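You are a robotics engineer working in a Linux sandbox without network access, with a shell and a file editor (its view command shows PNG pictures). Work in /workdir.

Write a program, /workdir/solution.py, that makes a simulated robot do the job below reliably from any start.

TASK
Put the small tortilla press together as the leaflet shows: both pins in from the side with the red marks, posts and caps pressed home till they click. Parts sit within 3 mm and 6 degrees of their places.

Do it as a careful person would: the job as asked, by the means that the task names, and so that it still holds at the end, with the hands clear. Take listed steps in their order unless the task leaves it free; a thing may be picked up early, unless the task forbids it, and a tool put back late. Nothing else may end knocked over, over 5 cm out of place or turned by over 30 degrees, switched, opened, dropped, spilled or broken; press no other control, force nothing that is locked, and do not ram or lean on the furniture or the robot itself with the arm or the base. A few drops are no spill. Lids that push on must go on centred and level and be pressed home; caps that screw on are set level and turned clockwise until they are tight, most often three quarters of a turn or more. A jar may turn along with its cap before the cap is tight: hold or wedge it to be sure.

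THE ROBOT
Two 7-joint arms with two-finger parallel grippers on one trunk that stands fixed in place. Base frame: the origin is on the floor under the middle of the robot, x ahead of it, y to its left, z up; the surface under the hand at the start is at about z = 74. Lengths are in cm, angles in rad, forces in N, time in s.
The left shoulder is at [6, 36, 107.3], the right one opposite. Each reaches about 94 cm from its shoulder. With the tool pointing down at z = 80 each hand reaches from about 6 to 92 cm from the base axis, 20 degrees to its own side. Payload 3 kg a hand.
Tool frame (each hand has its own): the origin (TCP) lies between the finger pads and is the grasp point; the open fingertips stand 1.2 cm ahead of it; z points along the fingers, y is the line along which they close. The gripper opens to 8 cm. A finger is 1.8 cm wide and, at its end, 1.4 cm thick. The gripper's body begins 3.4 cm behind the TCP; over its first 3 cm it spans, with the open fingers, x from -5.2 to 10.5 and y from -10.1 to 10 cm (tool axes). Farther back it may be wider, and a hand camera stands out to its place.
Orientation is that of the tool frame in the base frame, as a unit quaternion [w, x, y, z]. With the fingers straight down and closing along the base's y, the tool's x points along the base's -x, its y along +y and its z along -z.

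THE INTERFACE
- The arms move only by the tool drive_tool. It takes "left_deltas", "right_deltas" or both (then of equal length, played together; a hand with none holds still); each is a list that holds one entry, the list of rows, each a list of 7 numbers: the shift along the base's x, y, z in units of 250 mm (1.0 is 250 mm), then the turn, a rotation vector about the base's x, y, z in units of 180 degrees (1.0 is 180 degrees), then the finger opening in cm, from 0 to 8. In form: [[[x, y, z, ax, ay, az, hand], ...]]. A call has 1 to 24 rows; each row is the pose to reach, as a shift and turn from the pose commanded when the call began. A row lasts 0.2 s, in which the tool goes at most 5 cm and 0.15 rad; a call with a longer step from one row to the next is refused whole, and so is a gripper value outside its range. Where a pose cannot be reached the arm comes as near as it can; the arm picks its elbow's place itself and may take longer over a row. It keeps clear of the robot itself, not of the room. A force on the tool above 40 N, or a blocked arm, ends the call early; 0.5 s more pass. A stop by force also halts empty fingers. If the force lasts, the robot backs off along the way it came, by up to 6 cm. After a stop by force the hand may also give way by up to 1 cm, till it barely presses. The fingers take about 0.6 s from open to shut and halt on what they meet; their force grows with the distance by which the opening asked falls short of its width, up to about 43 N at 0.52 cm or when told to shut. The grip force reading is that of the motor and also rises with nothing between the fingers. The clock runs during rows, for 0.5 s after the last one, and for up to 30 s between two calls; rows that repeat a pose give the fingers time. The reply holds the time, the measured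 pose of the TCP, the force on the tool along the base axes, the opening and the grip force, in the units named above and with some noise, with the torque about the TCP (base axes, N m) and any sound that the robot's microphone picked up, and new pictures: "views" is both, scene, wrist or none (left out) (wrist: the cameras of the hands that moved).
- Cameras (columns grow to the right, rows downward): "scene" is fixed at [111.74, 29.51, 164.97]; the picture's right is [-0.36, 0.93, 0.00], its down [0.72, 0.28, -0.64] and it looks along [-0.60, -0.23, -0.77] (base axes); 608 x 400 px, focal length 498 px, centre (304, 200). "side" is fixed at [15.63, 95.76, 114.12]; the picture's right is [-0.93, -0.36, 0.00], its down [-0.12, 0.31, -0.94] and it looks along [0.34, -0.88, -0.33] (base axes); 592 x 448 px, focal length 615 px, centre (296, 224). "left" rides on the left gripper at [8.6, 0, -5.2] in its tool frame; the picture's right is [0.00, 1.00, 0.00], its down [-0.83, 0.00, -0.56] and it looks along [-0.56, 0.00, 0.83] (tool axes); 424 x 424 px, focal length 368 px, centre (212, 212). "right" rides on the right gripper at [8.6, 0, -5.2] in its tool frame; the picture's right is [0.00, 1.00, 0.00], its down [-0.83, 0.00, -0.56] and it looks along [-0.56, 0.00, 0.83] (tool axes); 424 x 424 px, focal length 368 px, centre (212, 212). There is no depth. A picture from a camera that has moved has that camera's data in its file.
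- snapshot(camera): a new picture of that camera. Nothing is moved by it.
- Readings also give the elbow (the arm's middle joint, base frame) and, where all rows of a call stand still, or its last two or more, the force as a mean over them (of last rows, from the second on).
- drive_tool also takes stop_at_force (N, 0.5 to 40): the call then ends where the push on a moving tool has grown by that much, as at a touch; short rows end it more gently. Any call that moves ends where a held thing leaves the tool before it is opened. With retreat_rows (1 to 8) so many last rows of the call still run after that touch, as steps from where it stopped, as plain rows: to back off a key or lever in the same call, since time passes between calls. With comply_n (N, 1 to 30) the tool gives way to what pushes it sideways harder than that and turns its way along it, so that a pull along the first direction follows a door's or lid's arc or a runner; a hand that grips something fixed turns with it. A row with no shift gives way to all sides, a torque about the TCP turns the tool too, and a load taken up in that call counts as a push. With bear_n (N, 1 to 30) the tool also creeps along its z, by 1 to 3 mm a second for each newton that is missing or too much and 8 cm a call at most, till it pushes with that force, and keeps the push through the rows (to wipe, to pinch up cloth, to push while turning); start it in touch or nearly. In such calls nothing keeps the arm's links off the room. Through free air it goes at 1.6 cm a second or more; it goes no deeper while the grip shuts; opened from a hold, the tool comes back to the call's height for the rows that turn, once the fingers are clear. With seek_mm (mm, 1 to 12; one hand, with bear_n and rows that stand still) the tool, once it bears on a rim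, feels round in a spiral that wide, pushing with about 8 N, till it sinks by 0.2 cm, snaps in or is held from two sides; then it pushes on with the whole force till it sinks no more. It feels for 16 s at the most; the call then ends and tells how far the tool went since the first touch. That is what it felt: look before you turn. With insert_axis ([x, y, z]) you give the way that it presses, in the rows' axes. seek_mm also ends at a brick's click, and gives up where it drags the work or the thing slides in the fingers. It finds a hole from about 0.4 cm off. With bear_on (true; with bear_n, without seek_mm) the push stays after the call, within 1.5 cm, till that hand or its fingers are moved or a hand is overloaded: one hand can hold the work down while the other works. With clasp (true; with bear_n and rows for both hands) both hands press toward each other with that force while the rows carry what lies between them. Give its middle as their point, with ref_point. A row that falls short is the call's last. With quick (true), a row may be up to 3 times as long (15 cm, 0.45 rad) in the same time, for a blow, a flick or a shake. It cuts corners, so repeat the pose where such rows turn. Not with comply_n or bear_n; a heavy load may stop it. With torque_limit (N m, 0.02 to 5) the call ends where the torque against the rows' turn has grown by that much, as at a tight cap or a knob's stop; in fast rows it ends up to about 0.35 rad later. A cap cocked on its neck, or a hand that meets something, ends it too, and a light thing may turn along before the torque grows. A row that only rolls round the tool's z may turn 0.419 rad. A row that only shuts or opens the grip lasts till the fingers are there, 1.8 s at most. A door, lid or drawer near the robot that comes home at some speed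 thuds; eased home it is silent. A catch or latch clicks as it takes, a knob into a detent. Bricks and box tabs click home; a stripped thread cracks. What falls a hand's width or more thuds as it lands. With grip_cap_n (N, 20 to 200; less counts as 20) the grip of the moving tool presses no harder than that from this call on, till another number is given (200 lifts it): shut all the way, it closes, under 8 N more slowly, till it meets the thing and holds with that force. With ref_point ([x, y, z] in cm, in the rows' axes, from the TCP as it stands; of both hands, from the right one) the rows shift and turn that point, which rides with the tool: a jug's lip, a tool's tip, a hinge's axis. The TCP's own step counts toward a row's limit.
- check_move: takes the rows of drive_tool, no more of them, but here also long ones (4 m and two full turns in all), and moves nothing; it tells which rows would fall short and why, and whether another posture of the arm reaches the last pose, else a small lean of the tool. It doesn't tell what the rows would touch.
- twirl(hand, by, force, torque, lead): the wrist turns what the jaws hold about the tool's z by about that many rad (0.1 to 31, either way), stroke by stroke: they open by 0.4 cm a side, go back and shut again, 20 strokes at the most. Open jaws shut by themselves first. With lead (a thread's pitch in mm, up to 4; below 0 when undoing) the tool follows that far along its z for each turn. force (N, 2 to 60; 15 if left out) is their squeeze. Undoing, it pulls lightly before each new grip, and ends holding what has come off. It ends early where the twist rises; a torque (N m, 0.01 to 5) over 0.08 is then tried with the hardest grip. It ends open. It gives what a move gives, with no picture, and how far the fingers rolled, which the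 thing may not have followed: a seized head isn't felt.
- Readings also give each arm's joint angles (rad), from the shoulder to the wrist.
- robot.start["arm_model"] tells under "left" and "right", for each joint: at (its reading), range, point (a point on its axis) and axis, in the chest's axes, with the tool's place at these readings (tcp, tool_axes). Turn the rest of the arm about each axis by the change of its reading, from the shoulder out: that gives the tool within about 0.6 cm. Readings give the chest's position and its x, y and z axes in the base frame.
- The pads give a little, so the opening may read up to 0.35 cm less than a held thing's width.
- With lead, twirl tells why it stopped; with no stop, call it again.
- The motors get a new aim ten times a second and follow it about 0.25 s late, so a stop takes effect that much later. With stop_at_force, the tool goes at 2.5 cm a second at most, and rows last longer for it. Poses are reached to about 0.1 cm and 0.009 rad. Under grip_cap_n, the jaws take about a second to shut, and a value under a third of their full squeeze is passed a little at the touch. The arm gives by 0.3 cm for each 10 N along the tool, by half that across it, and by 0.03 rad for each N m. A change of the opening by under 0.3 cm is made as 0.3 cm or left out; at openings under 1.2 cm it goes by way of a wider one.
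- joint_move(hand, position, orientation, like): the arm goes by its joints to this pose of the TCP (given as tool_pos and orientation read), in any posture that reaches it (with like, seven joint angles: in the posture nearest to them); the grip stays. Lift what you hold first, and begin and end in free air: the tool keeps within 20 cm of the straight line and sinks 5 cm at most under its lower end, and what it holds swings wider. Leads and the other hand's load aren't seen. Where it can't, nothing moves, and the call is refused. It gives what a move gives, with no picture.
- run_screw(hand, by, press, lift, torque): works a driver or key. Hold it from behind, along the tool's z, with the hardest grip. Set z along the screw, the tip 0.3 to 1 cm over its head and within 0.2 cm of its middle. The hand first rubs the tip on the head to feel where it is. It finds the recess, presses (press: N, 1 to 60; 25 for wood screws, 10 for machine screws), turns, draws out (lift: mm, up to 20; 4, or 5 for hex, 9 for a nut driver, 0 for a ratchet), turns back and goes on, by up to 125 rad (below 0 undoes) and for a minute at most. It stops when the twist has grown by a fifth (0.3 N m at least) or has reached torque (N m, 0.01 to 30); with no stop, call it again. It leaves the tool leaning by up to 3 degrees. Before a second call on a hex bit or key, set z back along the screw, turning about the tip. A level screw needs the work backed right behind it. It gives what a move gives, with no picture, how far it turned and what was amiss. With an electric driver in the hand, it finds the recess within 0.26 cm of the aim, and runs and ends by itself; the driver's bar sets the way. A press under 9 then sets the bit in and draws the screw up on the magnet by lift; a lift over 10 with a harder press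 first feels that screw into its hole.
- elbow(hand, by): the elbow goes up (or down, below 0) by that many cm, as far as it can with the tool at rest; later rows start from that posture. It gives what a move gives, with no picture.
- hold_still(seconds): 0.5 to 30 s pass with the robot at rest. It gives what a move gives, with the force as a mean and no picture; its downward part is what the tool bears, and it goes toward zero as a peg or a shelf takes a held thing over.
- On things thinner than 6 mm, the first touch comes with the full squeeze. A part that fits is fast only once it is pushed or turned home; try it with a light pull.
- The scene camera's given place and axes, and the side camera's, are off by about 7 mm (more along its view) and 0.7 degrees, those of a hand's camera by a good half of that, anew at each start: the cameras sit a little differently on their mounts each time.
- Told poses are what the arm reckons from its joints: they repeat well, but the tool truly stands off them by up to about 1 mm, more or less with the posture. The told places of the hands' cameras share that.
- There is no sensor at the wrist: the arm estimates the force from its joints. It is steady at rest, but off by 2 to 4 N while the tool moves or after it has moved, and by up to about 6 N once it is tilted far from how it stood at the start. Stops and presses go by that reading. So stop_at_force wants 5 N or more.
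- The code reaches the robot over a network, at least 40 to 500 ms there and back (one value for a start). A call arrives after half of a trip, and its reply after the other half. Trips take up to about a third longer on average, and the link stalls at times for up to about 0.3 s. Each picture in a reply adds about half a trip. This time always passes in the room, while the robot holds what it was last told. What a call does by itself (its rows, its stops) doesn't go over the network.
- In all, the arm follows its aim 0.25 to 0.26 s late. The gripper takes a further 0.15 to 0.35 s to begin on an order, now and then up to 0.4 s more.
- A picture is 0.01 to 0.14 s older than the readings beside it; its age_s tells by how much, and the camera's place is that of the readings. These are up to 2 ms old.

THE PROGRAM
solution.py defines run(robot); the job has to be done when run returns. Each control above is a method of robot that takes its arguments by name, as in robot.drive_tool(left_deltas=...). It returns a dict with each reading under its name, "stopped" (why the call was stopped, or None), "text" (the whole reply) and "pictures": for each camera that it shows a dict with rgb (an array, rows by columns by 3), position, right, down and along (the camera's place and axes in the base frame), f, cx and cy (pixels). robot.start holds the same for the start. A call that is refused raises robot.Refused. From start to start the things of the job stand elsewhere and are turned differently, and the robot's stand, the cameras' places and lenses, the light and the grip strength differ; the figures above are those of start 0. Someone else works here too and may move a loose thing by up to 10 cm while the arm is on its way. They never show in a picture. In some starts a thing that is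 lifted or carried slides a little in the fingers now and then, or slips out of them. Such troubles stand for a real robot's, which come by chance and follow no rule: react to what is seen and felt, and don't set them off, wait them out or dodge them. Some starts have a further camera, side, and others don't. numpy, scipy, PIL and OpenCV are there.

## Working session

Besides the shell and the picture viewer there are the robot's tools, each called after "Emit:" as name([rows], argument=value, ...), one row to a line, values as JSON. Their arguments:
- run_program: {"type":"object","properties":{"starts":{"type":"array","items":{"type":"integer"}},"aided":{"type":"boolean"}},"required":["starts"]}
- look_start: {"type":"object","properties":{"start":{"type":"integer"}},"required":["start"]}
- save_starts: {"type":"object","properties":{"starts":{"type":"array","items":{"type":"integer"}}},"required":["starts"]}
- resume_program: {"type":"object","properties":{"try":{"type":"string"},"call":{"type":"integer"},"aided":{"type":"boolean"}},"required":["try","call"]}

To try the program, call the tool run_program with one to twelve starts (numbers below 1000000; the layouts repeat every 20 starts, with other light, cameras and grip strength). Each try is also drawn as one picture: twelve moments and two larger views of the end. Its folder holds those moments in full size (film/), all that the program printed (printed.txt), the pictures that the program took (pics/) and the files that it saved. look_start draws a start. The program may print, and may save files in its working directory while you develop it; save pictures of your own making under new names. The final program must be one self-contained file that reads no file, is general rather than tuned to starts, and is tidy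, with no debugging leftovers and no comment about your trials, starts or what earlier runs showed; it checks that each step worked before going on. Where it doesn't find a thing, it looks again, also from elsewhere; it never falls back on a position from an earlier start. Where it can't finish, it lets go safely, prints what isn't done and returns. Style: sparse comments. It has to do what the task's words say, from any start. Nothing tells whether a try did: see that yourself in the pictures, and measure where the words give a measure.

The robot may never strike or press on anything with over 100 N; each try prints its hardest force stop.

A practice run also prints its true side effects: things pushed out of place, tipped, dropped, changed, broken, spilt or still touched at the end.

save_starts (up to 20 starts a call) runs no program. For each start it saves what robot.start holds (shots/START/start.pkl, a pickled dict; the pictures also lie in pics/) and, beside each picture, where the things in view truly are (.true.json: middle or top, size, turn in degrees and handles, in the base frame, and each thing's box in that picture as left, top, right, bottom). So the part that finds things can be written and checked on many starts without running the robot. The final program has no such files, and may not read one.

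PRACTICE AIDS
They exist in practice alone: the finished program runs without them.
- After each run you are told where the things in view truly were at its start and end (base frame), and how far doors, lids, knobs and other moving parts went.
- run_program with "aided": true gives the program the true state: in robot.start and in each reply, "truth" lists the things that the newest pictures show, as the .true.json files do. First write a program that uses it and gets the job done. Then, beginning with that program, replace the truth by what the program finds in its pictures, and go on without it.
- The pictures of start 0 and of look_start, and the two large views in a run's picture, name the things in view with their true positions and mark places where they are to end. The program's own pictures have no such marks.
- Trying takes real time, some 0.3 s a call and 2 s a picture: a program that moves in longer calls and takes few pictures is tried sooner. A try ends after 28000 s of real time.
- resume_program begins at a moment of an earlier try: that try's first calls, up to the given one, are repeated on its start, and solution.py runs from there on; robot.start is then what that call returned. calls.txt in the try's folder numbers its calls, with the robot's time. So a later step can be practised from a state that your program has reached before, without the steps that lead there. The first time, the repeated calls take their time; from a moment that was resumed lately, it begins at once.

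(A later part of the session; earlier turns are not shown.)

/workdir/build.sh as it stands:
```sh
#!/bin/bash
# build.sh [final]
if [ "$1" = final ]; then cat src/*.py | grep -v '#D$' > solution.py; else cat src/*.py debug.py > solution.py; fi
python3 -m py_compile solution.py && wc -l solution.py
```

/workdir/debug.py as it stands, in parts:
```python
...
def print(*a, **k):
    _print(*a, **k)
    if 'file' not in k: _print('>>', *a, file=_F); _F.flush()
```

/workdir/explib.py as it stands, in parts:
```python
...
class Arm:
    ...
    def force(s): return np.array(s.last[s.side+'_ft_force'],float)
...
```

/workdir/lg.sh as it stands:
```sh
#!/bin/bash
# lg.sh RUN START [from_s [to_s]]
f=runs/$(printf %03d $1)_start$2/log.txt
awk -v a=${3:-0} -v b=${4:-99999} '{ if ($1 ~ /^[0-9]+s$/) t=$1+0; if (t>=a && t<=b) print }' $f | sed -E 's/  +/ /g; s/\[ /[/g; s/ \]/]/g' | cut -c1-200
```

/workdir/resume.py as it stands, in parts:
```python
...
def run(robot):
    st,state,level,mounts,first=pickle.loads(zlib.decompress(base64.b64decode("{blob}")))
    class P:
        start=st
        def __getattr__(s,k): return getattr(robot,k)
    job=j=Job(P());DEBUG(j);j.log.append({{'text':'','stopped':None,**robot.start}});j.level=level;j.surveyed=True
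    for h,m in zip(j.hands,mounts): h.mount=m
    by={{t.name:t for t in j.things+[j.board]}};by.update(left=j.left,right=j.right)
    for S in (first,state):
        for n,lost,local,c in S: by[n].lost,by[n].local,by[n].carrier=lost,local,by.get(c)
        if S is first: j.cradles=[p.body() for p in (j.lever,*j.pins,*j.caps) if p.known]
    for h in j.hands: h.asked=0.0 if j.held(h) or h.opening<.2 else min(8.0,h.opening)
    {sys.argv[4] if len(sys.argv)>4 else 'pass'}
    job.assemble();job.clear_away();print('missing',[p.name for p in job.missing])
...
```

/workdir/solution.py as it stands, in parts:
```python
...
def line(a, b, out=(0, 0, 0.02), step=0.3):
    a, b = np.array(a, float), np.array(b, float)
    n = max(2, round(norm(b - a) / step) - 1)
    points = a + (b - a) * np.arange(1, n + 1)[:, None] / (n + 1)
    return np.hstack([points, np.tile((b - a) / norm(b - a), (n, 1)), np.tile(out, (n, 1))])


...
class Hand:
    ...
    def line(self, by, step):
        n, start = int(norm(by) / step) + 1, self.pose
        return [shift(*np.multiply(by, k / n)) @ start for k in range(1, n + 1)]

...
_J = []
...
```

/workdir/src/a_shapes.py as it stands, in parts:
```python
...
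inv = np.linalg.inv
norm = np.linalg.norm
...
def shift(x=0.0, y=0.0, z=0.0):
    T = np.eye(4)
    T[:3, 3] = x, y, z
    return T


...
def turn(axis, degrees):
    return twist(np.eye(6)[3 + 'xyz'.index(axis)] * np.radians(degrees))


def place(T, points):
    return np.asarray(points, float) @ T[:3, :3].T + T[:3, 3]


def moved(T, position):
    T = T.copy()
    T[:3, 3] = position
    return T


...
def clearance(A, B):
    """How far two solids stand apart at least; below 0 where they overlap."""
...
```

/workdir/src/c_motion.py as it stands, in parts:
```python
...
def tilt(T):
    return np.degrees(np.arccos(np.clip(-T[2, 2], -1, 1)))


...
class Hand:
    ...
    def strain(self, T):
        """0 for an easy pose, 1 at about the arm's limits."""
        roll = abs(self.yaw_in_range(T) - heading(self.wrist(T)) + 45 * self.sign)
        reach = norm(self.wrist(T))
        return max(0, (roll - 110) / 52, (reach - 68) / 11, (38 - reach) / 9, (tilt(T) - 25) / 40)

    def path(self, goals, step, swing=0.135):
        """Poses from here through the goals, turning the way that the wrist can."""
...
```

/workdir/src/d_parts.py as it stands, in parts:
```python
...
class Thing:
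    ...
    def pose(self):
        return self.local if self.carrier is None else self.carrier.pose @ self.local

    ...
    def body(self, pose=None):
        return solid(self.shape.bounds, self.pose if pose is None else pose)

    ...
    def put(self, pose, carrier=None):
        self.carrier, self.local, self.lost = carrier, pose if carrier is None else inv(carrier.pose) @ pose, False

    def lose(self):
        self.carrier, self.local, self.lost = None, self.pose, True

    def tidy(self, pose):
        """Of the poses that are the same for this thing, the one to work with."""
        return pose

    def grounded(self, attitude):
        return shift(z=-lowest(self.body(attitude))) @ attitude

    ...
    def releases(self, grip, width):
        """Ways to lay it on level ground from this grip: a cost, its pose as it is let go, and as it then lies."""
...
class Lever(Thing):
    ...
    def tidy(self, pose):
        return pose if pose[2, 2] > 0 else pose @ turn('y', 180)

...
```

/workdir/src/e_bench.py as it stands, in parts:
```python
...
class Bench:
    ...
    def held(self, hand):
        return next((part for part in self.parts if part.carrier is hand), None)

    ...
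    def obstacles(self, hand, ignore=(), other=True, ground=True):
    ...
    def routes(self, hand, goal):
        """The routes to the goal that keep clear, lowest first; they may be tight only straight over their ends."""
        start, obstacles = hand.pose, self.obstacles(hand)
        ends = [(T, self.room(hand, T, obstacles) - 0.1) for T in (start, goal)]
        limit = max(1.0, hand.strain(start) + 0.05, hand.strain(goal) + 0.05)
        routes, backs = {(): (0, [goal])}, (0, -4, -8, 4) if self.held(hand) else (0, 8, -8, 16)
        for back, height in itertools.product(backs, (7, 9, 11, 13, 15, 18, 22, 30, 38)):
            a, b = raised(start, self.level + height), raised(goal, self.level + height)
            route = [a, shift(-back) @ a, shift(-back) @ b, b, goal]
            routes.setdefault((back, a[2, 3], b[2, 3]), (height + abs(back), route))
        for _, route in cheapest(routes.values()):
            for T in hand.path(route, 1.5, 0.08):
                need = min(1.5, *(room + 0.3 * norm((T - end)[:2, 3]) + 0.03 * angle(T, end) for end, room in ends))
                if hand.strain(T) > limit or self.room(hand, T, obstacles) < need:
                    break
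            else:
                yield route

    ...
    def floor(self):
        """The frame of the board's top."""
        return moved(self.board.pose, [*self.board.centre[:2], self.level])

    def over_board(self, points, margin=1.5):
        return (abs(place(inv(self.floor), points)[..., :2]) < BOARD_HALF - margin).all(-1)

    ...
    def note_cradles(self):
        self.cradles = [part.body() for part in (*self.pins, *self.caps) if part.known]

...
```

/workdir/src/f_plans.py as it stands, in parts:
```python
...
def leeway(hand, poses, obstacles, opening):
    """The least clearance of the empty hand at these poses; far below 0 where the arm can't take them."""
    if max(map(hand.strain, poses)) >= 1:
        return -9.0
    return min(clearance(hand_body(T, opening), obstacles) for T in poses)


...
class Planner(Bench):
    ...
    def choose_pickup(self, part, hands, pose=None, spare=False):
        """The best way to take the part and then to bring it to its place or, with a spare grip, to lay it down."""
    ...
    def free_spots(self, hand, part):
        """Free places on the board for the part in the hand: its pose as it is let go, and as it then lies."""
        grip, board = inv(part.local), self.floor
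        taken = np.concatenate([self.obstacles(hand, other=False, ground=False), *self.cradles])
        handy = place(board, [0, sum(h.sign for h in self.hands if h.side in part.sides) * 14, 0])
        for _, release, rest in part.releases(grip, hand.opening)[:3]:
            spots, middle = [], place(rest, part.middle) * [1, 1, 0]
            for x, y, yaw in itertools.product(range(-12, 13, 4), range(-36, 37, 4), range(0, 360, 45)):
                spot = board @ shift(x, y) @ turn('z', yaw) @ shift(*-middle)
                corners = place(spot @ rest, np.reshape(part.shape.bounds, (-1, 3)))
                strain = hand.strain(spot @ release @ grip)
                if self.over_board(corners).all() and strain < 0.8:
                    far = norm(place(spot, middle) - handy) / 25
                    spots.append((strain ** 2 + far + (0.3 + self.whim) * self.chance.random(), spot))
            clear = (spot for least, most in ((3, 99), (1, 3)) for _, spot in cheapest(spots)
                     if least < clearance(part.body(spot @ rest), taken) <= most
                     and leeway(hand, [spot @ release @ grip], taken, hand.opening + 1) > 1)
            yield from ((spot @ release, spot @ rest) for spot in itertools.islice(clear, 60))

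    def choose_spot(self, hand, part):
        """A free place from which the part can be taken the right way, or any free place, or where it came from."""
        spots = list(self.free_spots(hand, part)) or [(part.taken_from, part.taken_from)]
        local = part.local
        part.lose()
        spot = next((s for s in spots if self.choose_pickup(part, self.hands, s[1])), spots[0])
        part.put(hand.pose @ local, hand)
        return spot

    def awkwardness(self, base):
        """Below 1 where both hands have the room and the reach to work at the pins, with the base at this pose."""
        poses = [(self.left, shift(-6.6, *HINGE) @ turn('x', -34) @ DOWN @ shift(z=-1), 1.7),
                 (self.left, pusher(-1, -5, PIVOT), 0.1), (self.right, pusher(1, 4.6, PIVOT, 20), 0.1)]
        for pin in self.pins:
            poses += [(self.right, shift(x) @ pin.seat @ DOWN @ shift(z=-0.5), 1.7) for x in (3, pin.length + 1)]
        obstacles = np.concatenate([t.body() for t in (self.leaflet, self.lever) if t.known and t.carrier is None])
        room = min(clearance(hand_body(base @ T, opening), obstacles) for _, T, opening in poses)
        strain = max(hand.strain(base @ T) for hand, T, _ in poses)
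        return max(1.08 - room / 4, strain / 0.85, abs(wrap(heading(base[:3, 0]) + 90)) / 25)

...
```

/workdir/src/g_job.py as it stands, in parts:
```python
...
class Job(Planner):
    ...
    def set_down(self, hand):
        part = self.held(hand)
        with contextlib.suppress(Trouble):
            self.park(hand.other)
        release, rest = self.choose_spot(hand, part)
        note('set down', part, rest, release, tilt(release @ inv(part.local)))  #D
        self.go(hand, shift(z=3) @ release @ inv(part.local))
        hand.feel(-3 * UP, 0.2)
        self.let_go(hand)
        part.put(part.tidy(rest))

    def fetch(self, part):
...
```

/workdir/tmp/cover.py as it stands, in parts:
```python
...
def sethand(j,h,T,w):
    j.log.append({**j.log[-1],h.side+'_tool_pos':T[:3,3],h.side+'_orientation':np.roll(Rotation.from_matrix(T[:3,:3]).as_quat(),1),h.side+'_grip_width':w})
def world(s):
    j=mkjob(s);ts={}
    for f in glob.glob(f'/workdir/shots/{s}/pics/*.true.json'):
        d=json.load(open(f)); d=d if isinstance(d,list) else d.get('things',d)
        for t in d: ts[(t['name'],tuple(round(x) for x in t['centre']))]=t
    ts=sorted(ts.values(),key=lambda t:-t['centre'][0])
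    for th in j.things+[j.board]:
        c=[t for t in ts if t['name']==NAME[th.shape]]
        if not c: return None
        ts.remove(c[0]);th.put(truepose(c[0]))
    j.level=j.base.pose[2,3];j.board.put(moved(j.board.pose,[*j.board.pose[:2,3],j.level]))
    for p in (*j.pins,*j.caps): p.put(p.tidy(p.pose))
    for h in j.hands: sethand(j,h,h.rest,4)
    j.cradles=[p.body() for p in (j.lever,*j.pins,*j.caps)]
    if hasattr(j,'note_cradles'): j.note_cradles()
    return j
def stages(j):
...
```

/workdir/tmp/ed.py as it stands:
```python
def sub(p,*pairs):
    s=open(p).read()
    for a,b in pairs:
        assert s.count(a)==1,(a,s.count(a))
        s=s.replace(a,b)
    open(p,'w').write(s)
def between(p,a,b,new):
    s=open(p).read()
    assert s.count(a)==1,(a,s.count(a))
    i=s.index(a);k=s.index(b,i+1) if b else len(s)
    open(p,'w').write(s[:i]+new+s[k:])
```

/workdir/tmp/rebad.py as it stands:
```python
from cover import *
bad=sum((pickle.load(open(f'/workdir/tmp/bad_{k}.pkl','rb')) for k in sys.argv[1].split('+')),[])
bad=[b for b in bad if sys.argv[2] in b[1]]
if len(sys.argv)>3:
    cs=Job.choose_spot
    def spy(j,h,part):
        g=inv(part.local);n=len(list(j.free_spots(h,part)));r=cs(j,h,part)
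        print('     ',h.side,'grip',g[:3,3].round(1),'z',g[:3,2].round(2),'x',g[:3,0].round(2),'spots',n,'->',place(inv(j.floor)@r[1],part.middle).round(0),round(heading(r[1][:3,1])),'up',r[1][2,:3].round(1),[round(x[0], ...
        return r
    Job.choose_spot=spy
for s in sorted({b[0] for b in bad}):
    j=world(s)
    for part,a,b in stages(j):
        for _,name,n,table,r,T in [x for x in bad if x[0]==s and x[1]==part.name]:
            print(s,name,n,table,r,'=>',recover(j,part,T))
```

```bash
cd /workdir && python3 - <<'E'
import sys; sys.path.insert(0,'/workdir/tmp')
from ed import *
f='/workdir/src/f_plans.py'
between(f,'    def choose_spot','    def awkwardness','''    def choose_spot(self, hand, part):
        """A free place from which the part can be taken the right way, or else most easily, or where it came from."""
        spots, local = list(self.free_spots(hand, part)) or [(part.taken_from, part.taken_from)], part.local

        def effort(spot):
            return getattr(self.choose_pickup(part, self.hands, spot[1], spare=True), 'cost', np.inf)

        part.lose()
        spot = next((s for s in spots if self.choose_pickup(part, self.hands, s[1])), None)
        spot = spot or min(spots[::len(spots) // 12 + 1], key=effort)
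        part.put(hand.pose @ local, hand)
        return spot

''')
sub(f,('itertools.product(range(-12, 13, 4), range(-36, 37, 4), range(0, 360, 45))','itertools.product(range(-12, 13, 3), range(-39, 40, 3), range(0, 360, 30))'))
E
cd tmp; time python3 rebad.py Lever,Pin lever v
```

```text
      right grip [-0.6  5.  -0. ] z [ 1.  0. -0.] x [ 0. -1. -0.] spots 20 -> [ 12. -21.   1.] 91 up [-1.  0.  0.] [np.float64(6.0)]
      right grip [-0.9 19.3 -0.2] z [0.97 0.   0.26] x [ 0. -1. -0.] spots 31 -> [-12. -27.   1.] 91 up [-1.  0.  0.] [np.float64(3.9), np.float64(6.2)]
      right grip [-0.9 19.3 -0.2] z [0.97 0.   0.26] x [ 0. -1. -0.] spots 31 -> [  9. -27.   1.] 91 up [-1.  0.  0.] [np.float64(3.9), np.float64(6.2)]
      right grip [-0.9 19.3 -0.2] z [0.97 0.   0.26] x [ 0. -1. -0.] spots 31 -> [  9. -27.   1.] 91 up [-1.  0.  0.] [np.float64(3.9), np.float64(6.2)]
3 lever 1 0 circles => circles
      right grip [-0.6 11.3  0. ] z [ 1.  0. -0.] x [ 0. -1. -0.] spots 51 -> [ 12. -27.   1.] 88 up [-1.  0.  0.] [np.float64(6.0)]
      right grip [-0.9 19.3 -0.2] z [0.97 0.   0.26] x [ 0. -1. -0.] spots 72 -> [ 12. -27.   1.] -92 up [-1.  0.  0.] [np.float64(3.9), np.float64(6.2)]
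      right grip [-0.9 19.3 -0.2] z [ 0.97 -0.    0.26] x [0. 1. 0.] spots 69 -> [ 9. 21.  1.] -92 up [-1.  0.  0.] [np.float64(3.9), np.float64(6.2)]
      left grip [-0.9 19.3 -0.2] z [0.97 0.   0.26] x [ 0. -1. -0.] spots 108 -> [ 0. 27.  1.] -2 up [-1.  0.  0.] [np.float64(3.9), np.float64(6.2)]
11 lever 1 0 circles => circles
      right grip [-0.6 11.3 -0. ] z [ 1.  0. -0.] x [ 0. -1. -0.] spots 51 -> [ 12. -24.   1.] 88 up [-1.  0.  0.] [np.float64(6.0)]
      right grip [-0.9 19.3 -0.2] z [0.97 0.   0.26] x [ 0. -1. -0.] spots 72 -> [  9. -27.   1.] 88 up [-1.  0.  0.] [np.float64(3.9), np.float64(6.2)]
      right grip [-0.9 19.3 -0.2] z [0.97 0.   0.26] x [ 0. -1. -0.] spots 72 -> [  9. -21.   1.] 88 up [-1.  0.  0.] [np.float64(3.9), np.float64(6.2)]
      right grip [-0.9 19.3 -0.2] z [0.97 0.   0.26] x [ 0. -1. -0.] spots 72 -> [ 12. -21.   1.] -92 up [-1.  0.  0.] [np.float64(3.9), np.float64(6.2)]
11 lever 1 0 circles => circles
13 lever 1 1 no pickup0 => no pickup0
17 lever 1 0 no pickup0 => no pickup0
real	4m1.191s
user	4m1.128s
sys	0m0.060s
```

```bash
cd /workdir && cat > tmp/t23.py <<'E'
from cover import *
import time
for s in (3,11,4):
  j=world(s)
  for part,a,b in stages(j):
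    if part is not j.lever: continue
    for flip in (0,180):
      T=j.floor@shift(12,-27,0)@turn('z',flip)@shift(0,-11.8,0)@part.grounded(turn('y',90));part.put(part.tidy(T))
      t=time.time();q=j.choose_pickup(part,j.hands,spare=True);print(s,flip,q.cost,q.hand.side,q.grip[:3,3],time.time()-t)
      h=q.hand;sethand(j,h,shift(z=3)@part.pose@q.roll@q.grip,q.width);part.put(h.pose@inv(q.grip),h)
      grip=q.grip;taken=np.concatenate([j.obstacles(h,other=False,ground=False),*j.cradles])
      c,release,rest=part.releases(grip,h.opening)[0];middle=place(rest,part.middle)*[1,1,0];n=collections.Counter()
      for x,y,yaw in itertools.product(range(-12,13,3),range(-39,40,3),range(0,360,30)):
        spot=j.floor@shift(x,y)@turn('z',yaw)@shift(*-middle)
        if not j.over_board(place(spot@rest,np.reshape(part.shape.bounds,(-1,3)))).all(): continue
        n['on']+=1
        if clearance(part.body(spot@rest),taken)<1: continue
        n['clear']+=1
        if h.strain(spot@release@grip)>.8: continue
        n['reach']+=1
        l=leeway(h,[spot@release@grip],taken,h.opening+1)
        n['lee>0.2']+=l>.2;n['lee>1']+=l>1
      print(dict(n),tilt(release@grip));part.lose();sethand(j,h,h.rest,4)
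E
cd tmp; time python3 t23.py
```

```text
3 0 4.330773254635852 right [-0.87 19.3  -0.23] 1.4824559688568115
{'on': 1128, 'clear': 209, 'reach': 42, 'lee>0.2': np.int64(20), 'lee>1': np.int64(14)} 41.999999999999986
3 180 4.3307732546358535 right [-0.87 19.3  -0.23] 1.3345630168914795
{'on': 1128, 'clear': 209, 'reach': 82, 'lee>0.2': np.int64(35), 'lee>1': np.int64(23)} 41.999999999999986
11 0 4.330773254635852 right [-0.87 19.3  -0.23] 1.5208566188812256
{'on': 1128, 'clear': 213, 'reach': 94, 'lee>0.2': np.int64(42), 'lee>1': np.int64(30)} 41.999999999999986
11 180 4.3307732546358535 right [-0.87 19.3  -0.23] 1.1846706867218018
{'on': 1128, 'clear': 213, 'reach': 107, 'lee>0.2': np.int64(44), 'lee>1': np.int64(32)} 41.999999999999986
4 0 4.330773254635852 right [-0.87 19.3  -0.23] 1.2232847213745117
{'on': 1128, 'clear': 188, 'reach': 56, 'lee>0.2': np.int64(28), 'lee>1': np.int64(21)} 41.999999999999986
4 180 4.330773254635855 right [-0.87 19.3   0.23] 1.1448986530303955
{'on': 1128, 'clear': 190, 'reach': 59, 'lee>0.2': np.int64(30), 'lee>1': np.int64(22)} 42.0
real	0m15.256s
user	0m15.360s
sys	0m0.058s
```

```bash
cd /workdir && python3 - <<'E'
import sys; sys.path.insert(0,'/workdir/tmp')
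from ed import *
f='/workdir/src/f_plans.py'
sub(f,('yield from ((spot @ release, spot @ rest) for spot in itertools.islice(clear, 60))','yield from ((spot @ release, part.tidy(spot @ rest)) for spot in itertools.islice(clear, 60))'))
E
cd tmp; (time python3 cover.py Lever 8) > l.txt 2>&1 & cd /workdir/tmp;  time python3 rebad.py Lever,Pin lever v; wait; cat l.txt
```

```text
      right grip [-0.6  5.  -0. ] z [ 1.  0. -0.] x [ 0. -1. -0.] spots 20 -> [ 12. -21.   1.] 91 up [-1.  0.  0.] [np.float64(6.0)]
      right grip [-0.9 19.3 -0.2] z [0.97 0.   0.26] x [ 0. -1. -0.] spots 31 -> [ -0. -15.   1.] 1 up [0. 0. 1.] [np.float64(3.9), np.float64(6.2)]
3 lever 1 0 circles => ok2
      right grip [-0.6 11.3  0. ] z [ 1.  0. -0.] x [ 0. -1. -0.] spots 51 -> [ 12. -27.   1.] 88 up [-1.  0.  0.] [np.float64(6.0)]
      right grip [-0.9 19.3 -0.2] z [0.97 0.   0.26] x [ 0. -1. -0.] spots 72 -> [  0. -15.   1.] -2 up [0. 0. 1.] [np.float64(3.9), np.float64(6.2)]
11 lever 1 0 circles => ok2
      right grip [-0.6 11.3 -0. ] z [ 1.  0. -0.] x [ 0. -1. -0.] spots 51 -> [ 12. -24.   1.] 88 up [-1.  0.  0.] [np.float64(6.0)]
      right grip [-0.9 19.3 -0.2] z [0.97 0.   0.26] x [ 0. -1. -0.] spots 72 -> [  0. -15.   1.] 28 up [0. 0. 1.] [np.float64(3.9), np.float64(6.2)]
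11 lever 1 0 circles => ok2
13 lever 1 1 no pickup0 => no pickup0
17 lever 1 0 no pickup0 => no pickup0
('Lever', 0, 0) {'ok0': 76}
('Lever', 0, 1) {'ok0': 3, 'no pickup0': 1}
('Lever', 1, 0) {'ok1': 69, 'ok2': 7}
('Lever', 1, 1) {'ok1': 2, 'no pickup0': 1}

real	6m57.715s
user	6m55.692s
sys	0m0.087s
real	1m26.302s
user	1m26.123s
sys	0m0.036s
```

```bash
cd /workdir && cat tmp/force.py; python3 - <<'E'
import sys; sys.path.insert(0,'/workdir/tmp')
from ed import *
e='/workdir/src/e_bench.py'
sub(e,('''        for back, height in itertools.product(backs,''','''        for climb in (3, 7) if self.held(hand) and goal[2, 3] > start[2, 3] else ():
            away = (start - goal)[:2, 3]
            foot = goal[:2, 3] + away * climb / max(norm(away), climb)
            routes[climb] = (climb - 10, [moved(goal, [*foot, start[2, 3]]), goal])
        for back, height in itertools.product(backs,'''))
sub('/workdir/src/g_job.py',('        part.put(part.tidy(rest))\n','        part.put(rest)\n'))
sub('/workdir/src/f_plans.py',('or [(part.taken_from, part.taken_from)], part.local','or [(part.taken_from, part.tidy(part.taken_from))], part.local'))
E
grep -n "taken_from" src/*.py; ./lg.sh 34 24 560 640
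```

```text
"force.py RUN START TIME PART ATTITUDE HEIGHT: resume, dropping the part in that attitude on a free spot first"
import sys,subprocess
run,s,t,part,att,h=sys.argv[1:7]
where=sys.argv[7] if len(sys.argv)>7 else 'None'
subprocess.run(['python3','resume.py',run,s,t,'DROP(j)'])
open('solution.py','a').write(f'''
def DROP(j):
    part=j.{part}; j.back_off(); hand,_=j.fetch(part); j.park(hand.other)
    R=part.grounded({att}); grip=inv(part.local); where={where}
    spots=[j.floor@shift(x,y)@turn("z",yaw)@shift(*-place(R,part.middle)*[1,1,0]) for x in (0,-5,5,-9,9) for y in hand.sign*np.array([22,28,18,34,37,14]) for yaw in range(0,360,30)]
    taken=np.concatenate([j.obstacles(hand,other=False)[1:],*j.cradles])
    need=1.5
    if where is not None:
        spots=[shift(*where[:2],j.level)@turn('z',yaw) for yaw in range(0,360,15)]; need=0.1
    for up,S in itertools.product((0,.7,1.4,2.1,3),spots):
        T=shift(z={h}+up)@S@R@grip
        if hand.strain(T)<1.05 and j.over_board(place(S@R,np.reshape(part.shape.bounds,(-1,3))),1.5).all() and clearance(part.body(S@R),taken)>need and j.room(hand,T,j.obstacles(hand))>0.1 and j.travel(hand,T): break
    else: raise SystemExit('no spot')
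    print('drop at',T[:3,3],tilt(T),up); hand.grip(hand.opening+1.5); part.lose(); j.back_off()
''')
src/d_parts.py:29:        self.taken_from, self.brought, self.misses, self.searches = None, 0, 0, 0
src/f_plans.py:111:        spots, local = list(self.free_spots(hand, part)) or [(part.taken_from, part.tidy(part.taken_from))], part.local
src/g_job.py:54:            part.taken_from = part.pose
561s press long pin's cap True 18.53 7 
566s head long pin's cap [7.46 9.02 4.49] 
582s study lever 2 63 0.02 0.03 0.02 
582s find lever @[71.1 -22.07 76.82] 172 0.85 0.74 31 ERR [-0. 0.03 0.02] tilt 2
582s face lever 0.60 -0.19 
582s take lever right 0.68 2.05 2.20 1.80 
594s refit lever @[71.1 -22.07 76.83] 172 0.78 0.86 ERR [-0. 0.03 0.03] tilt 2
600s gripped lever 2.18 2.20 
 check left fall short: row 1, 2, 3, 4 (row 1: the arm would meet the other arm; short by 4.2 cm and 0.297 rad; another posture of the arm rea
 check left fall short: row 1, 2, 3, 4 (row 1: the arm would meet the other arm; short by 4.2 cm and 0.297 rad; another posture of the arm rea
618s study lever 2 0 0.07 0.03 0.05 
622s see base @[52.99 5.49 77.9] -82 0.59 0.59 0.02 ERR [0.09 -0.01 0.] tilt 0
622s held lever @[55.76 5.89 86.06] -82 0.76 2 [0.02 0.01 -0.01 | 0.5 0.3 0.0] ERR [0.06 -0.01 0.06] tilt 0
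622s goal lever [0.00 -9.80 7.40 | 0.0 0.0 0.0] 
626s probe lever 0 0 0 1.29 -1.60 1.30 -0.30 
630s laid lever 0.01 0.04 -0.02 
```

```bash
cd /workdir && python3 - <<'E'
import sys; sys.path.insert(0,'/workdir/tmp')
from ed import *
sub('/workdir/src/f_plans.py',('''        spots, local = list(self.free_spots(hand, part)) or [(part.taken_from, part.tidy(part.taken_from))], part.local
''','''        local, origin = part.local, part.taken_from
        spots = list(self.free_spots(hand, part)) or [(origin, part.tidy(origin))]
'''))
sub('/workdir/tmp/force.py',('j.obstacles(hand,other=False)[1:]','j.obstacles(hand,other=False,ground=False)'))
sub('/workdir/resume.py',("j.cradles=[p.body() for p in (j.lever,*j.pins,*j.caps) if p.known]","j.note_cradles()"),
("    for h in j.hands: h.asked=","    for p in j.parts: p.taken_from=p.pose\n    for h in j.hands: h.asked="))
E
cat > drops.py <<'E'

# test harness: lets go of parts in mid-carry
import sys as _sys
_drive, _dropped = Hand.drive, collections.Counter()
_RNG = []
def _dropping(self, poses, **options):
    job = _J[0]
    part, callers = job.held(self), [_sys._getframe(k).f_code.co_name for k in range(1, 5)]
    if not _RNG: _RNG.append(np.random.default_rng(int(job.robot.start['pictures']['left']['rgb'].sum()) + _SEED))
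    rng = _RNG[0]
    if part and callers == ['move', 'travel', 'go', 'bring'] and not _dropped[part] and 2 < len(poses):
        _dropped[part] += 1
        if rng.random() < _P.get(type(part).__name__, 0.5):
            k = rng.integers(0, min(len(poses), 14))
            rows = self.rows((poses + poses[-1:] * 4)[:k + 4], self.pose)
            for row in rows[self.side + '_deltas'][0][k:]: row[6] = self.opening + 0.8
            self.log.append(self.robot.drive_tool(**rows))
            print('HARNESS drops', part.name, 'at', self.pose[:3, 3].round(1))
            _drive(self, [shift(z=3) @ self.pose] * 1 + [shift(z=6) @ self.pose] if False else self.line(-2.5 * self.pose[:3, 2], 1)) if False else None
            self.asked = self.opening; _drive(self, self.line(np.array([0, 0, 5.0]), 1.5)); self.grip(0)
            return False
    return _drive(self, poses, **options)
Hand.drive = _dropping
MOST_SEARCHES = 5
E
sed -i '/if False else None/d' drops.py
./build.sh && cat drops.py >> solution.py && echo "_SEED, _P = 0, {'Lever': 1.0, 'Lid': 0.3, 'Pin': 0.6}" >> solution.py && python3 -m py_compile solution.py
```

```text
2006 solution.py
```

Emit:
run_program(starts=[64,61,49,43,52,55], aided=true)

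```text
start 64: the program ran to its end; ended at 1409 s after 759 calls; force stops 0; side effects: none; picture: runs/055_start64/film.png
truly, at the start (base frame, cm): press base middle [57.0, 3.4, 77.7], turned -91.0 degrees; press lid middle [61.7, 38.5, 76.9], turned 131.0 degrees; press lever middle [71.1, -22.1, 76.8], turned 172.0 degrees; long hinge pin middle [59.4, -22.8, 76.2], turned 179.0 degrees; short lever pin middle [52.3, -24.4, 76.2], turned 179.0 degrees; press post middle [47.0, 17.5, 79.2], turned -91.0 degrees; press post middle [46.6, -10.5, 79.2], turned -91.0 degrees; pin cap middle [60.1, 22.3, 76.4], turned -1.0 degrees; pin cap middle [53.1, 22.4, 76.4], turned -1.0 degrees; tortilla press leaflet middle [86.1, 8.9, 87.3], turned -90.0 degrees; grey work board middle [57.8, 3.4, 75.1], turned -91.0 degrees
truly, at the end (base frame, cm): press base middle [52.9, 3.8, 77.7], turned -83.0 degrees; press lid middle [55.2, 4.2, 79.7], turned -83.0 degrees; press lever middle [55.8, 4.2, 82.6], turned 97.0 degrees; long hinge pin middle [62.7, 4.9, 79.0], turned -173.0 degrees; short lever pin middle [44.5, -0.5, 82.5], turned -166.0 degrees; press post middle [43.7, 4.8, 80.3], turned -83.0 degrees; press post middle [44.3, 0.6, 80.3], turned 98.0 degrees; pin cap middle [61.9, 11.1, 79.0], turned 7.0 degrees; pin cap middle [53.1, 22.4, 76.4], turned 0.0 degrees
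HARNESS drops second post at [47.5 -2.5 86.9]
Trouble: the second post slipped out of the right hand.
Trouble: the right hand has no clear way.
HARNESS drops lid at [61.6 35.4 90.3]
Trouble: the lid slipped out of the left hand.
Trouble: the fingers did not get beside the long pin's cap.
HARNESS drops lever at [ 69.2 -18.4  88.4]
Trouble: the lever slipped out of the right hand.
HARNESS drops short pin at [ 48.5 -17.6  81.9]
Trouble: the short pin slipped out of the right hand.
Trouble: the short pin is not felt to be home.
Trouble: the short pin is not felt to be home.
Trouble: the short pin is not felt to be home.
Trouble: the short pin is not felt to be home.
Trouble: the short pin is not felt to be home.
Trouble: the short pin is not felt to be home.
Trouble: the short pin is not felt to be home.
Trouble: the short pin is not felt to be home.
Not done: mounting the short pin, mounting the short pin's cap.

start 61: the program ran to its end; ended at 1174 s after 652 calls; force stops 0; side effects: none; picture: runs/055_start61/film.png
truly, at the start (base frame, cm): press base middle [47.0, 14.7, 77.7], turned -89.0 degrees; press lid middle [51.1, 51.8, 76.9], turned -3.0 degrees; press lever middle [59.6, -18.3, 76.7], turned -163.0 degrees; long hinge pin middle [50.4, -11.4, 76.2], turned -179.0 degrees; short lever pin middle [43.5, -13.3, 76.2], turned -179.0 degrees; press post middle [36.4, 28.4, 79.2], turned -89.0 degrees; press post middle [37.2, 0.4, 79.2], turned -89.0 degrees; pin cap middle [49.4, 33.7, 76.4], turned 1.0 degrees; pin cap middle [42.4, 33.6, 76.4], turned 1.0 degrees; tortilla press leaflet middle [77.3, 16.5, 87.3], turned -89.0 degrees; grey work board middle [47.8, 14.7, 75.1], turned -89.0 degrees
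truly, at the end (base frame, cm): press base middle [44.8, 14.8, 77.7], turned -81.0 degrees; press lid middle [47.0, 15.1, 79.7], turned -81.0 degrees; press lever middle [47.6, 15.2, 82.6], turned -81.0 degrees; long hinge pin middle [54.5, 16.1, 79.0], turned -171.0 degrees; short lever pin middle [36.0, 13.3, 82.6], turned -171.0 degrees; press post middle [35.6, 15.5, 80.3], turned -81.0 degrees; press post middle [36.2, 11.3, 80.3], turned -81.0 degrees; pin cap middle [53.6, 22.2, 79.0], turned 9.0 degrees; pin cap middle [34.0, 19.9, 76.1], turned -168.0 degrees
HARNESS drops first post at [38.1 12.4 87. ]
Trouble: the first post slipped out of the right hand.
HARNESS drops second post at [37.4 21.6 86.2]
Trouble: the second post slipped out of the right hand.
HARNESS drops lid at [49.5 39.6 86.2]
Trouble: the lid slipped out of the left hand.
HARNESS drops lever at [ 58.7 -16.   88.3]
Trouble: the lever slipped out of the right hand.
HARNESS drops short pin's cap at [35.2 20.  84.6]
Trouble: the short pin's cap slipped out of the left hand.
Trouble: there is no way to take the short pin's cap.
Trouble: there is no way to take the short pin's cap.
Trouble: there is no way to take the short pin's cap.
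Trouble: there is no way to take the short pin's cap.
Trouble: there is no way to take the short pin's cap.
Trouble: there is no way to take the short pin's cap.
Trouble: there is no way to take the short pin's cap.
Trouble: there is no way to take the short pin's cap.
Not done: mounting the short pin's cap.

start 49: the program ran to its end; ended at 1118 s after 534 calls; force stops 0; side effects: none; picture: runs/055_start49/film.png
truly, at the start (base frame, cm): press base middle [55.6, 12.3, 77.7], turned -90.0 degrees; press lid middle [56.5, 45.6, 76.9], turned -89.0 degrees; press lever middle [70.6, -2.2, 76.6], turned 6.0 degrees; long hinge pin middle [58.4, -13.8, 76.2], turned -180.0 degrees; short lever pin middle [51.4, -15.5, 76.2], turned -180.0 degrees; press post middle [45.3, 26.3, 79.2], turned -90.0 degrees; press post middle [45.4, -1.7, 79.2], turned -90.0 degrees; pin cap middle [58.4, 31.3, 76.4], turned 0.0 degrees; pin cap middle [51.4, 31.3, 76.4], turned 0.0 degrees; grey work board middle [56.4, 12.3, 75.1], turned -90.0 degrees; tortilla press leaflet middle [86.5, 9.2, 87.3], turned -91.0 degrees
truly, at the end (base frame, cm): press base middle [55.5, 12.4, 77.7], turned -90.0 degrees; press lid middle [57.8, 12.4, 79.7], turned -91.0 degrees; press lever middle [58.3, 12.3, 82.6], turned 89.0 degrees; long hinge pin middle [65.3, 12.2, 79.0], turned 180.0 degrees; short lever pin middle [46.6, 12.3, 82.6], turned 180.0 degrees; press post middle [46.5, 14.5, 80.3], turned -90.0 degrees; press post middle [46.5, 10.3, 80.3], turned -90.0 degrees; pin cap middle [65.3, 18.4, 79.0], turned 0.0 degrees; pin cap middle [46.6, 16.5, 82.6], turned 0.0 degrees
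HARNESS drops long pin at [65.5 -6.5 79.5]
Trouble: the long pin slipped out of the right hand.
HARNESS drops lever at [62.2  7.  88.3]
Trouble: the lever slipped out of the right hand.
HARNESS drops short pin at [46.5 -0.4 83.3]
Trouble: the short pin slipped out of the right hand.
The press is together.

start 43: the program ran to its end; ended at 1277 s after 624 calls; force stops 0; side effects: none; picture: runs/055_start43/film.png
truly, at the start (base frame, cm): press base middle [49.0, 8.9, 77.7], turned 92.0 degrees; press lid middle [45.1, 42.3, 76.9], turned -77.0 degrees; press lever middle [63.6, -15.9, 76.9], turned -14.0 degrees; long hinge pin middle [54.6, -15.8, 76.2], turned -179.0 degrees; short lever pin middle [47.7, -17.7, 76.2], turned -179.0 degrees; press post middle [40.8, 24.0, 79.2], turned -89.0 degrees; press post middle [41.4, -4.0, 79.2], turned -89.0 degrees; pin cap middle [53.7, 29.3, 76.4], turned 1.0 degrees; pin cap middle [46.7, 29.1, 76.4], turned 1.0 degrees; tortilla press leaflet middle [81.6, 15.5, 87.3], turned -92.0 degrees; grey work board middle [52.1, 10.3, 75.1], turned -89.0 degrees
truly, at the end (base frame, cm): press base middle [47.2, 8.4, 77.7], turned -90.0 degrees; press lid middle [49.5, 8.4, 79.7], turned -90.0 degrees; press lever middle [50.0, 8.4, 82.6], turned 90.0 degrees; long hinge pin middle [57.0, 8.2, 79.0], turned 180.0 degrees; short lever pin middle [38.2, 8.3, 82.6], turned 180.0 degrees; press post middle [38.2, 6.3, 80.3], turned 90.0 degrees; press post middle [38.2, 10.5, 80.3], turned 89.0 degrees; pin cap middle [57.0, 14.4, 79.0], turned 0.0 degrees; pin cap middle [38.2, 12.5, 82.6], turned 0.0 degrees
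HARNESS drops second post at [55.1  5.1 86.9]
Trouble: the second post slipped out of the right hand.
HARNESS drops long pin at [ 57.1 -10.5  79.5]
Trouble: the long pin slipped out of the right hand.
HARNESS drops lever at [57.  -4.8 88.2]
Trouble: the lever slipped out of the right hand.
HARNESS drops short pin's cap at [42.  21.4 82.8]
Trouble: the short pin's cap slipped out of the left hand.
The press is together.

start 52: the program ran to its end; ended at 1216 s after 608 calls; force stops 0; side effects: none; picture: runs/055_start52/film.png
truly, at the start (base frame, cm): press base middle [42.6, 13.0, 77.7], turned -90.0 degrees; press lid middle [54.2, 50.5, 76.9], turned -112.0 degrees; press lever middle [57.7, -8.9, 76.6], turned -177.0 degrees; long hinge pin middle [45.3, -13.1, 76.2], turned 180.0 degrees; short lever pin middle [38.3, -14.8, 76.2], turned 180.0 degrees; press post middle [32.5, 27.1, 79.2], turned -90.0 degrees; press post middle [32.4, -0.9, 79.2], turned -90.0 degrees; pin cap middle [45.6, 32.0, 76.4], turned 0.0 degrees; pin cap middle [38.6, 32.0, 76.4], turned 0.0 degrees; tortilla press leaflet middle [72.5, 15.2, 87.3], turned -89.0 degrees; grey work board middle [43.4, 13.0, 75.1], turned -90.0 degrees
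truly, at the end (base frame, cm): press base middle [40.7, 11.4, 77.7], turned -91.0 degrees; press lid middle [43.0, 11.3, 79.7], turned -91.0 degrees; press lever middle [43.5, 11.3, 82.6], turned 89.0 degrees; long hinge pin middle [50.5, 11.1, 79.0], turned 179.0 degrees; short lever pin middle [31.8, 11.4, 82.6], turned 179.0 degrees; press post middle [31.8, 13.6, 80.3], turned -91.0 degrees; press post middle [31.7, 9.4, 80.3], turned -91.0 degrees; pin cap middle [50.6, 17.3, 79.0], turned -1.0 degrees; pin cap middle [31.8, 15.6, 82.6], turned -1.0 degrees
HARNESS drops long pin at [ 48.2 -12.7  84.2]
Trouble: the long pin slipped out of the right hand.
HARNESS drops lever at [55.2 -6.2 88.3]
Trouble: the lever slipped out of the right hand.
Trouble: the hole of the lever is out of line.
The press is together.

start 55: the program ran to its end; ended at 821 s after 299 calls; force stops 0; side effects: none; picture: runs/055_start55/film.png
truly, at the start (base frame, cm): press base middle [45.4, 9.7, 77.7], turned -94.0 degrees; press lid middle [61.6, 49.4, 76.9], turned -180.0 degrees; press lever middle [64.6, -16.1, 76.9], turned -180.0 degrees; long hinge pin middle [55.5, -15.8, 76.2], turned -180.0 degrees; short lever pin middle [48.5, -17.5, 76.2], turned -180.0 degrees; press post middle [42.6, 24.4, 79.2], turned -90.0 degrees; press post middle [42.6, -3.6, 79.2], turned -90.0 degrees; pin cap middle [55.7, 29.4, 76.4], turned 0.0 degrees; pin cap middle [48.7, 29.4, 76.4], turned 0.0 degrees; grey work board middle [53.6, 10.4, 75.1], turned -90.0 degrees; tortilla press leaflet middle [82.1, 9.2, 87.3], turned -88.0 degrees
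truly, at the end (base frame, cm): press base middle [45.4, 9.7, 77.7], turned -94.0 degrees; press lid middle [61.6, 49.4, 76.9], turned -180.0 degrees; press lever middle [64.6, -16.1, 76.9], turned -180.0 degrees; long hinge pin middle [55.5, -15.8, 76.2], turned -180.0 degrees; short lever pin middle [48.5, -17.5, 76.2], turned -180.0 degrees; press post middle [42.6, 24.4, 79.2], turned -90.0 degrees; press post middle [16.4, 2.9, 5.5], turned -74.0 degrees; pin cap middle [55.7, 29.4, 76.4], turned 0.0 degrees; pin cap middle [48.7, 29.4, 76.4], turned 0.0 degrees
HARNESS drops first post at [36.3  8.4 87. ]
Trouble: the first post slipped out of the right hand.
Trouble: the first post is nowhere to be seen.
Trouble: the first post is nowhere to be seen.
Trouble: the first post is nowhere to be seen.
Trouble: the first post is nowhere to be seen.
Trouble: the first post is nowhere to be seen.
Trouble: the search for the first post is given up.
Trouble: the search for the first post is given up.
Trouble: the search for the first post is given up.
Not done: mounting the first post, mounting the second post, mounting the lid, mounting the long pin, mounting the long pin's cap, mounting the lever, mounting the short pin, mounting the short pin's cap.
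```

```bash
cd /workdir; cat lg.sh; ./lg.sh 55 64 880 1250 | cut -c1-190 | grep -v ' check ' | head -90
```

```text
#!/bin/bash
# lg.sh RUN START [from_s [to_s]]
f=runs/$(printf %03d $1)_start$2/log.txt
awk -v a=${3:-0} -v b=${4:-99999} '{ if ($1 ~ /^[0-9]+s$/) t=$1+0; if (t>=a && t<=b) print }' $f | sed -E 's/  +/ /g; s/\[ /[/g; s/ \]/]/g' | cut -c1-200
904s study lever 2 47 0.02 0.03 0.03 
904s find lever @[75.42 -22.9 75.67] 179 0.79 0.33 31 ERR [0.02 -0. 0.17] tilt 125
904s face lever 0.30 -0.30 
904s take lever right 4.98 20.48 2.06 1.80 
916s refit lever @[75.43 -22.92 75.66] 179 0.78 0.73 ERR [0.03 -0.02 0.16] tilt 125
921s gripped lever 1.98 2.06 
923s set down lever @[58.17 30.41 76.4] 59 [68.31 24.38 79.77 | -17.1 30.0 57.6] 42.01 ERR [-17.23 53.31 0.9] tilt 125
956s study lever 2 57 0.03 0.02 0.03 
956s find lever @[58.49 32.26 76.31] 74 0.87 0.62 31 ERR [-0.01 -0.04 0.01] tilt 180
956s face lever 0.30 -0.26 
956s take lever left 0.93 0.60 2.20 1.80 
966s refit lever @[58.48 32.25 76.31] 74 0.77 0.81 ERR [-0.02 -0.05 0.01] tilt 180
972s gripped lever 2.19 2.20 
989s study lever 2 1 0.05 0.04 0.04 
993s see base @[53.05 3.67 77.96] -82 0.57 0.60 0.15 ERR [0.05 -0.03 0.06] tilt 0
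993s held lever @[55.8 4. 86.18] -82 0.75 72 [0.03 -0.01 -0.18 | -0.2 0.0 -0.2] ERR [0. -0.1 0.18] tilt 180
993s goal lever [0.00 -9.80 7.40 | 0.0 0.0 0.0] 
1000s probe lever 0 0 0 1.25 -0.20 -2.60 0.70 
1004s laid lever -0.03 0.02 0.14 
1015s study lever 2 79 0.05 0.04 0.04 
1015s see base @[53.01 3.63 77.96] -82 0.75 0.77 0.04 ERR [0.01 -0.07 0.06] tilt 0
1015s refit lever @[55.84 4.02 82.59] -82 0.82 0.84 ERR [0.04 -0.08 -0.01] tilt 180
1015s checked lever -0.03 0.06 -0.05 1.07 
1034s study short pin 2 65 0.02 0.02 0.02 
1034s find short pin @[52.41 -25.03 76.26] 89 0.67 0.28 23 ERR [0.12 -0.03 0.05] tilt 90
1034s take short pin right 0.59 0.17 1.72 1.80 
1045s unwind right [-0.1 -0.46 -0.43 2.61 -0.22 0.97 -0.36] 
1050s refit short pin @[52.4 -25.03 76.26] 89 0.64 0.65 ERR [0.11 -0.03 0.05] tilt 90
1056s gripped short pin 1.69 1.72 
>> HARNESS drops short pin at [48.5 -17.6 81.9]
>> Trouble: the short pin slipped out of the right hand.
1080s study short pin 2 26 0.05 0.04 0.09 
1080s find short pin @[50.05 -18.97 76.1] 92 0.38 0.29 127 ERR [-0.08 0.03 0.18] tilt 94
1110s study short pin 2 74 0.02 0.02 0.02 
1110s find short pin @[50.11 -19. 75.98] 91 0.73 0.27 23 ERR [0.01 -0.01 0.03] tilt 94
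1110s take short pin right 1.56 4.40 0.68 1.80 
1118s unwind right [-0.2 -0.44 -0.33 2.62 -0.17 0.95 -0.41] 
1126s refit short pin @[50.13 -19.01 75.98] 91 0.62 0.59 ERR [0.02 -0.01 0.03] tilt 94
1131s gripped short pin 0.59 0.68 
1148s study short pin 2 4 0.07 0.06 0.05 
1157s unwind left [-0.49 -0.42 -0.04 2.61 -0.02 0.95 -0.52] 
1157s see base @[52.97 3.67 77.94] -82 0.63 0.65 0.05 ERR [-0.03 -0.03 0.04] tilt 0
1157s refit lever @[55.75 3.99 82.54] -82 0.77 0.86 ERR [-0.05 -0.11 -0.06] tilt 180
1157s checked lever 0.00 -0.01 -0.07 1.41 
1157s held short pin @[45.31 -6.74 82.67] 99 0.59 54 [0.01 0.07 0.01 | -0.1 0.9 -0.5] ERR [0.02 0.05 0.06] tilt 90
1157s goal short pin [7.97 -9.80 7.40 | 0.0 0.0 180.0] 
1165s probe short pin 0 0.00 0.00 1.21 -2.10 -2.00 -1.20 
1168s pin in short pin -0.04 -0.03 -0.06 
1184s home short pin True 3.07 0 
>> Trouble: the short pin is not felt to be home.
1203s study short pin 2 70 0.03 0.03 0.03 
1203s see base @[53.01 3.7 77.96] -82 0.56 0.59 0.08 ERR [0.01 0. 0.06] tilt 0
1203s on axis short pin @[44.63 -1.29 82.5] 98 0.52 ERR [0.05 0.01 0.] tilt 87
1215s home short pin True 2.98 0 
>> Trouble: the short pin is not felt to be home.
1236s study short pin 2 70 0.03 0.03 0.03 
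1236s see base @[53.02 3.76 77.95] -82 0.64 0.64 0.03 ERR [0.02 -0.04 0.05] tilt 0
1236s on axis short pin @[44.63 -1.14 82.49] 97 0.49 ERR [0.05 0.05 -0.] tilt 87
1248s home short pin True 3.07 0 
>> Trouble: the short pin is not felt to be home.
```

```bash
cd /workdir && grep -h "goal long pin \|goal short pin " runs/03[0-9]*/log.txt runs/055*/log.txt | awk '{print $3,$5,$6}' | sort | uniq -c; ./lg.sh 55 64 170 420 | cut -c1-170 | grep -v ' check ' | head -60;  ./lg.sh 55 64 560 700 | cut -c1-170 | grep -i 'cap'
```

```text
      1 long [10.00 9.00
      2 long [8.50 9.00
     31 long [9.20 9.00
     34 short [3.92 -9.80
      1 short [7.97 -9.80
176s study second post 2 71 0.02 0.02 0.03 
176s find second post @[46.62 -10.49 80.29] -91 0.95 0.95 31 ERR [0.02 0. 0.12] tilt 0
176s face second post 0.60 -0.33 
176s take second post right 0.24 0.24 2.92 1.80 
185s unwind right [-0.19 -0.45 -0.34 2.61 -0.17 0.96 -0.4] 
190s refit second post @[46.63 -10.49 80.3] -91 0.81 0.80 ERR [0.03 0.01 0.13] tilt 0
196s gripped second post 2.91 2.92 
>> HARNESS drops second post at [47.5 -2.5 86.9]
>> Trouble: the second post slipped out of the right hand.
216s study second post 2 24 0.06 0.06 0.14 
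216s find second post @[39.34 -9.78 76.52] -82 0.63 0.55 33 ERR [-0.2 0.16 -0.08] tilt 108
227s study second post 2 58 0.03 0.02 0.02 
227s find second post @[42.66 -11.48 78.75] -62 0.19 0.13 179 ERR [1.82 -1.06 1.48] tilt 108
255s study second post 2 24 0.06 0.05 0.10 
255s find second post @[41.45 -9.56 77.05] 98 0.58 0.32 181 ERR [0.03 0.1 0.15] tilt 108
280s study second post 2 64 0.02 0.02 0.02 
280s find second post @[41.51 -9.64 76.93] 98 0.62 0.17 31 ERR [0.1 0.03 0.03] tilt 108
280s face second post -0.39 0.15 
280s take second post right 3.82 48.25 1.70 1.80 
294s refit second post @[39.68 -9.91 76.3] 98 0.73 0.71 ERR [0.1 0.03 0.01] tilt 108
299s gripped second post 1.71 1.70 
>> Trouble: the right hand has no clear way.
303s set down second post @[48.64 -11.48 76.76] -151 [46.20 -7.12 76.76 | -28.9 110.8 -110.8] 30.15 ERR [7.67 -0.83 0.16] tilt 108
334s study second post 2 61 0.02 0.02 0.02 
334s find second post @[48.68 -11.45 76.68] 29 0.91 0.91 31 ERR [0.01 -0. -0.02] tilt 90
334s face second post 0.60 -0.34 
334s take second post right 3.23 37.78 1.70 1.80 
348s unwind right [-0.2 -0.44 -0.33 2.61 -0.16 0.95 -0.4] 
354s refit second post @[48.68 -11.45 76.68] 29 0.76 0.61 ERR [0.01 -0. -0.02] tilt 90
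360s gripped second post 1.71 1.70 
379s study second post 2 7 0.06 0.05 0.03 
384s see base @[57.04 3.35 78.03] -91 0.76 0.79 0.04 ERR [0.04 -0.05 0.13] tilt 0
384s held second post @[47.98 1.45 85.47] 89 0.63 108 [-0.02 -0.04 -0.07 | 0.4 -0.2 -0.0] ERR [-0.02 -0.06 0.1] tilt 0
384s goal second post [2.12 -9.80 1.10 | 0.0 0.0 180.0] 
392s probe second post 0.00 0.00 0 0.47 0.10 0.40 -4.00 
395s probe second post 0.00 0.10 0 0.34 -0.10 -0.20 -3.40 
400s probe second post -0.00 -0.10 0 1.20 -1.00 0.20 -4.60 
402s post down second post -0.03 0.11 0.08 
406s press second post True 10.70 3 
```

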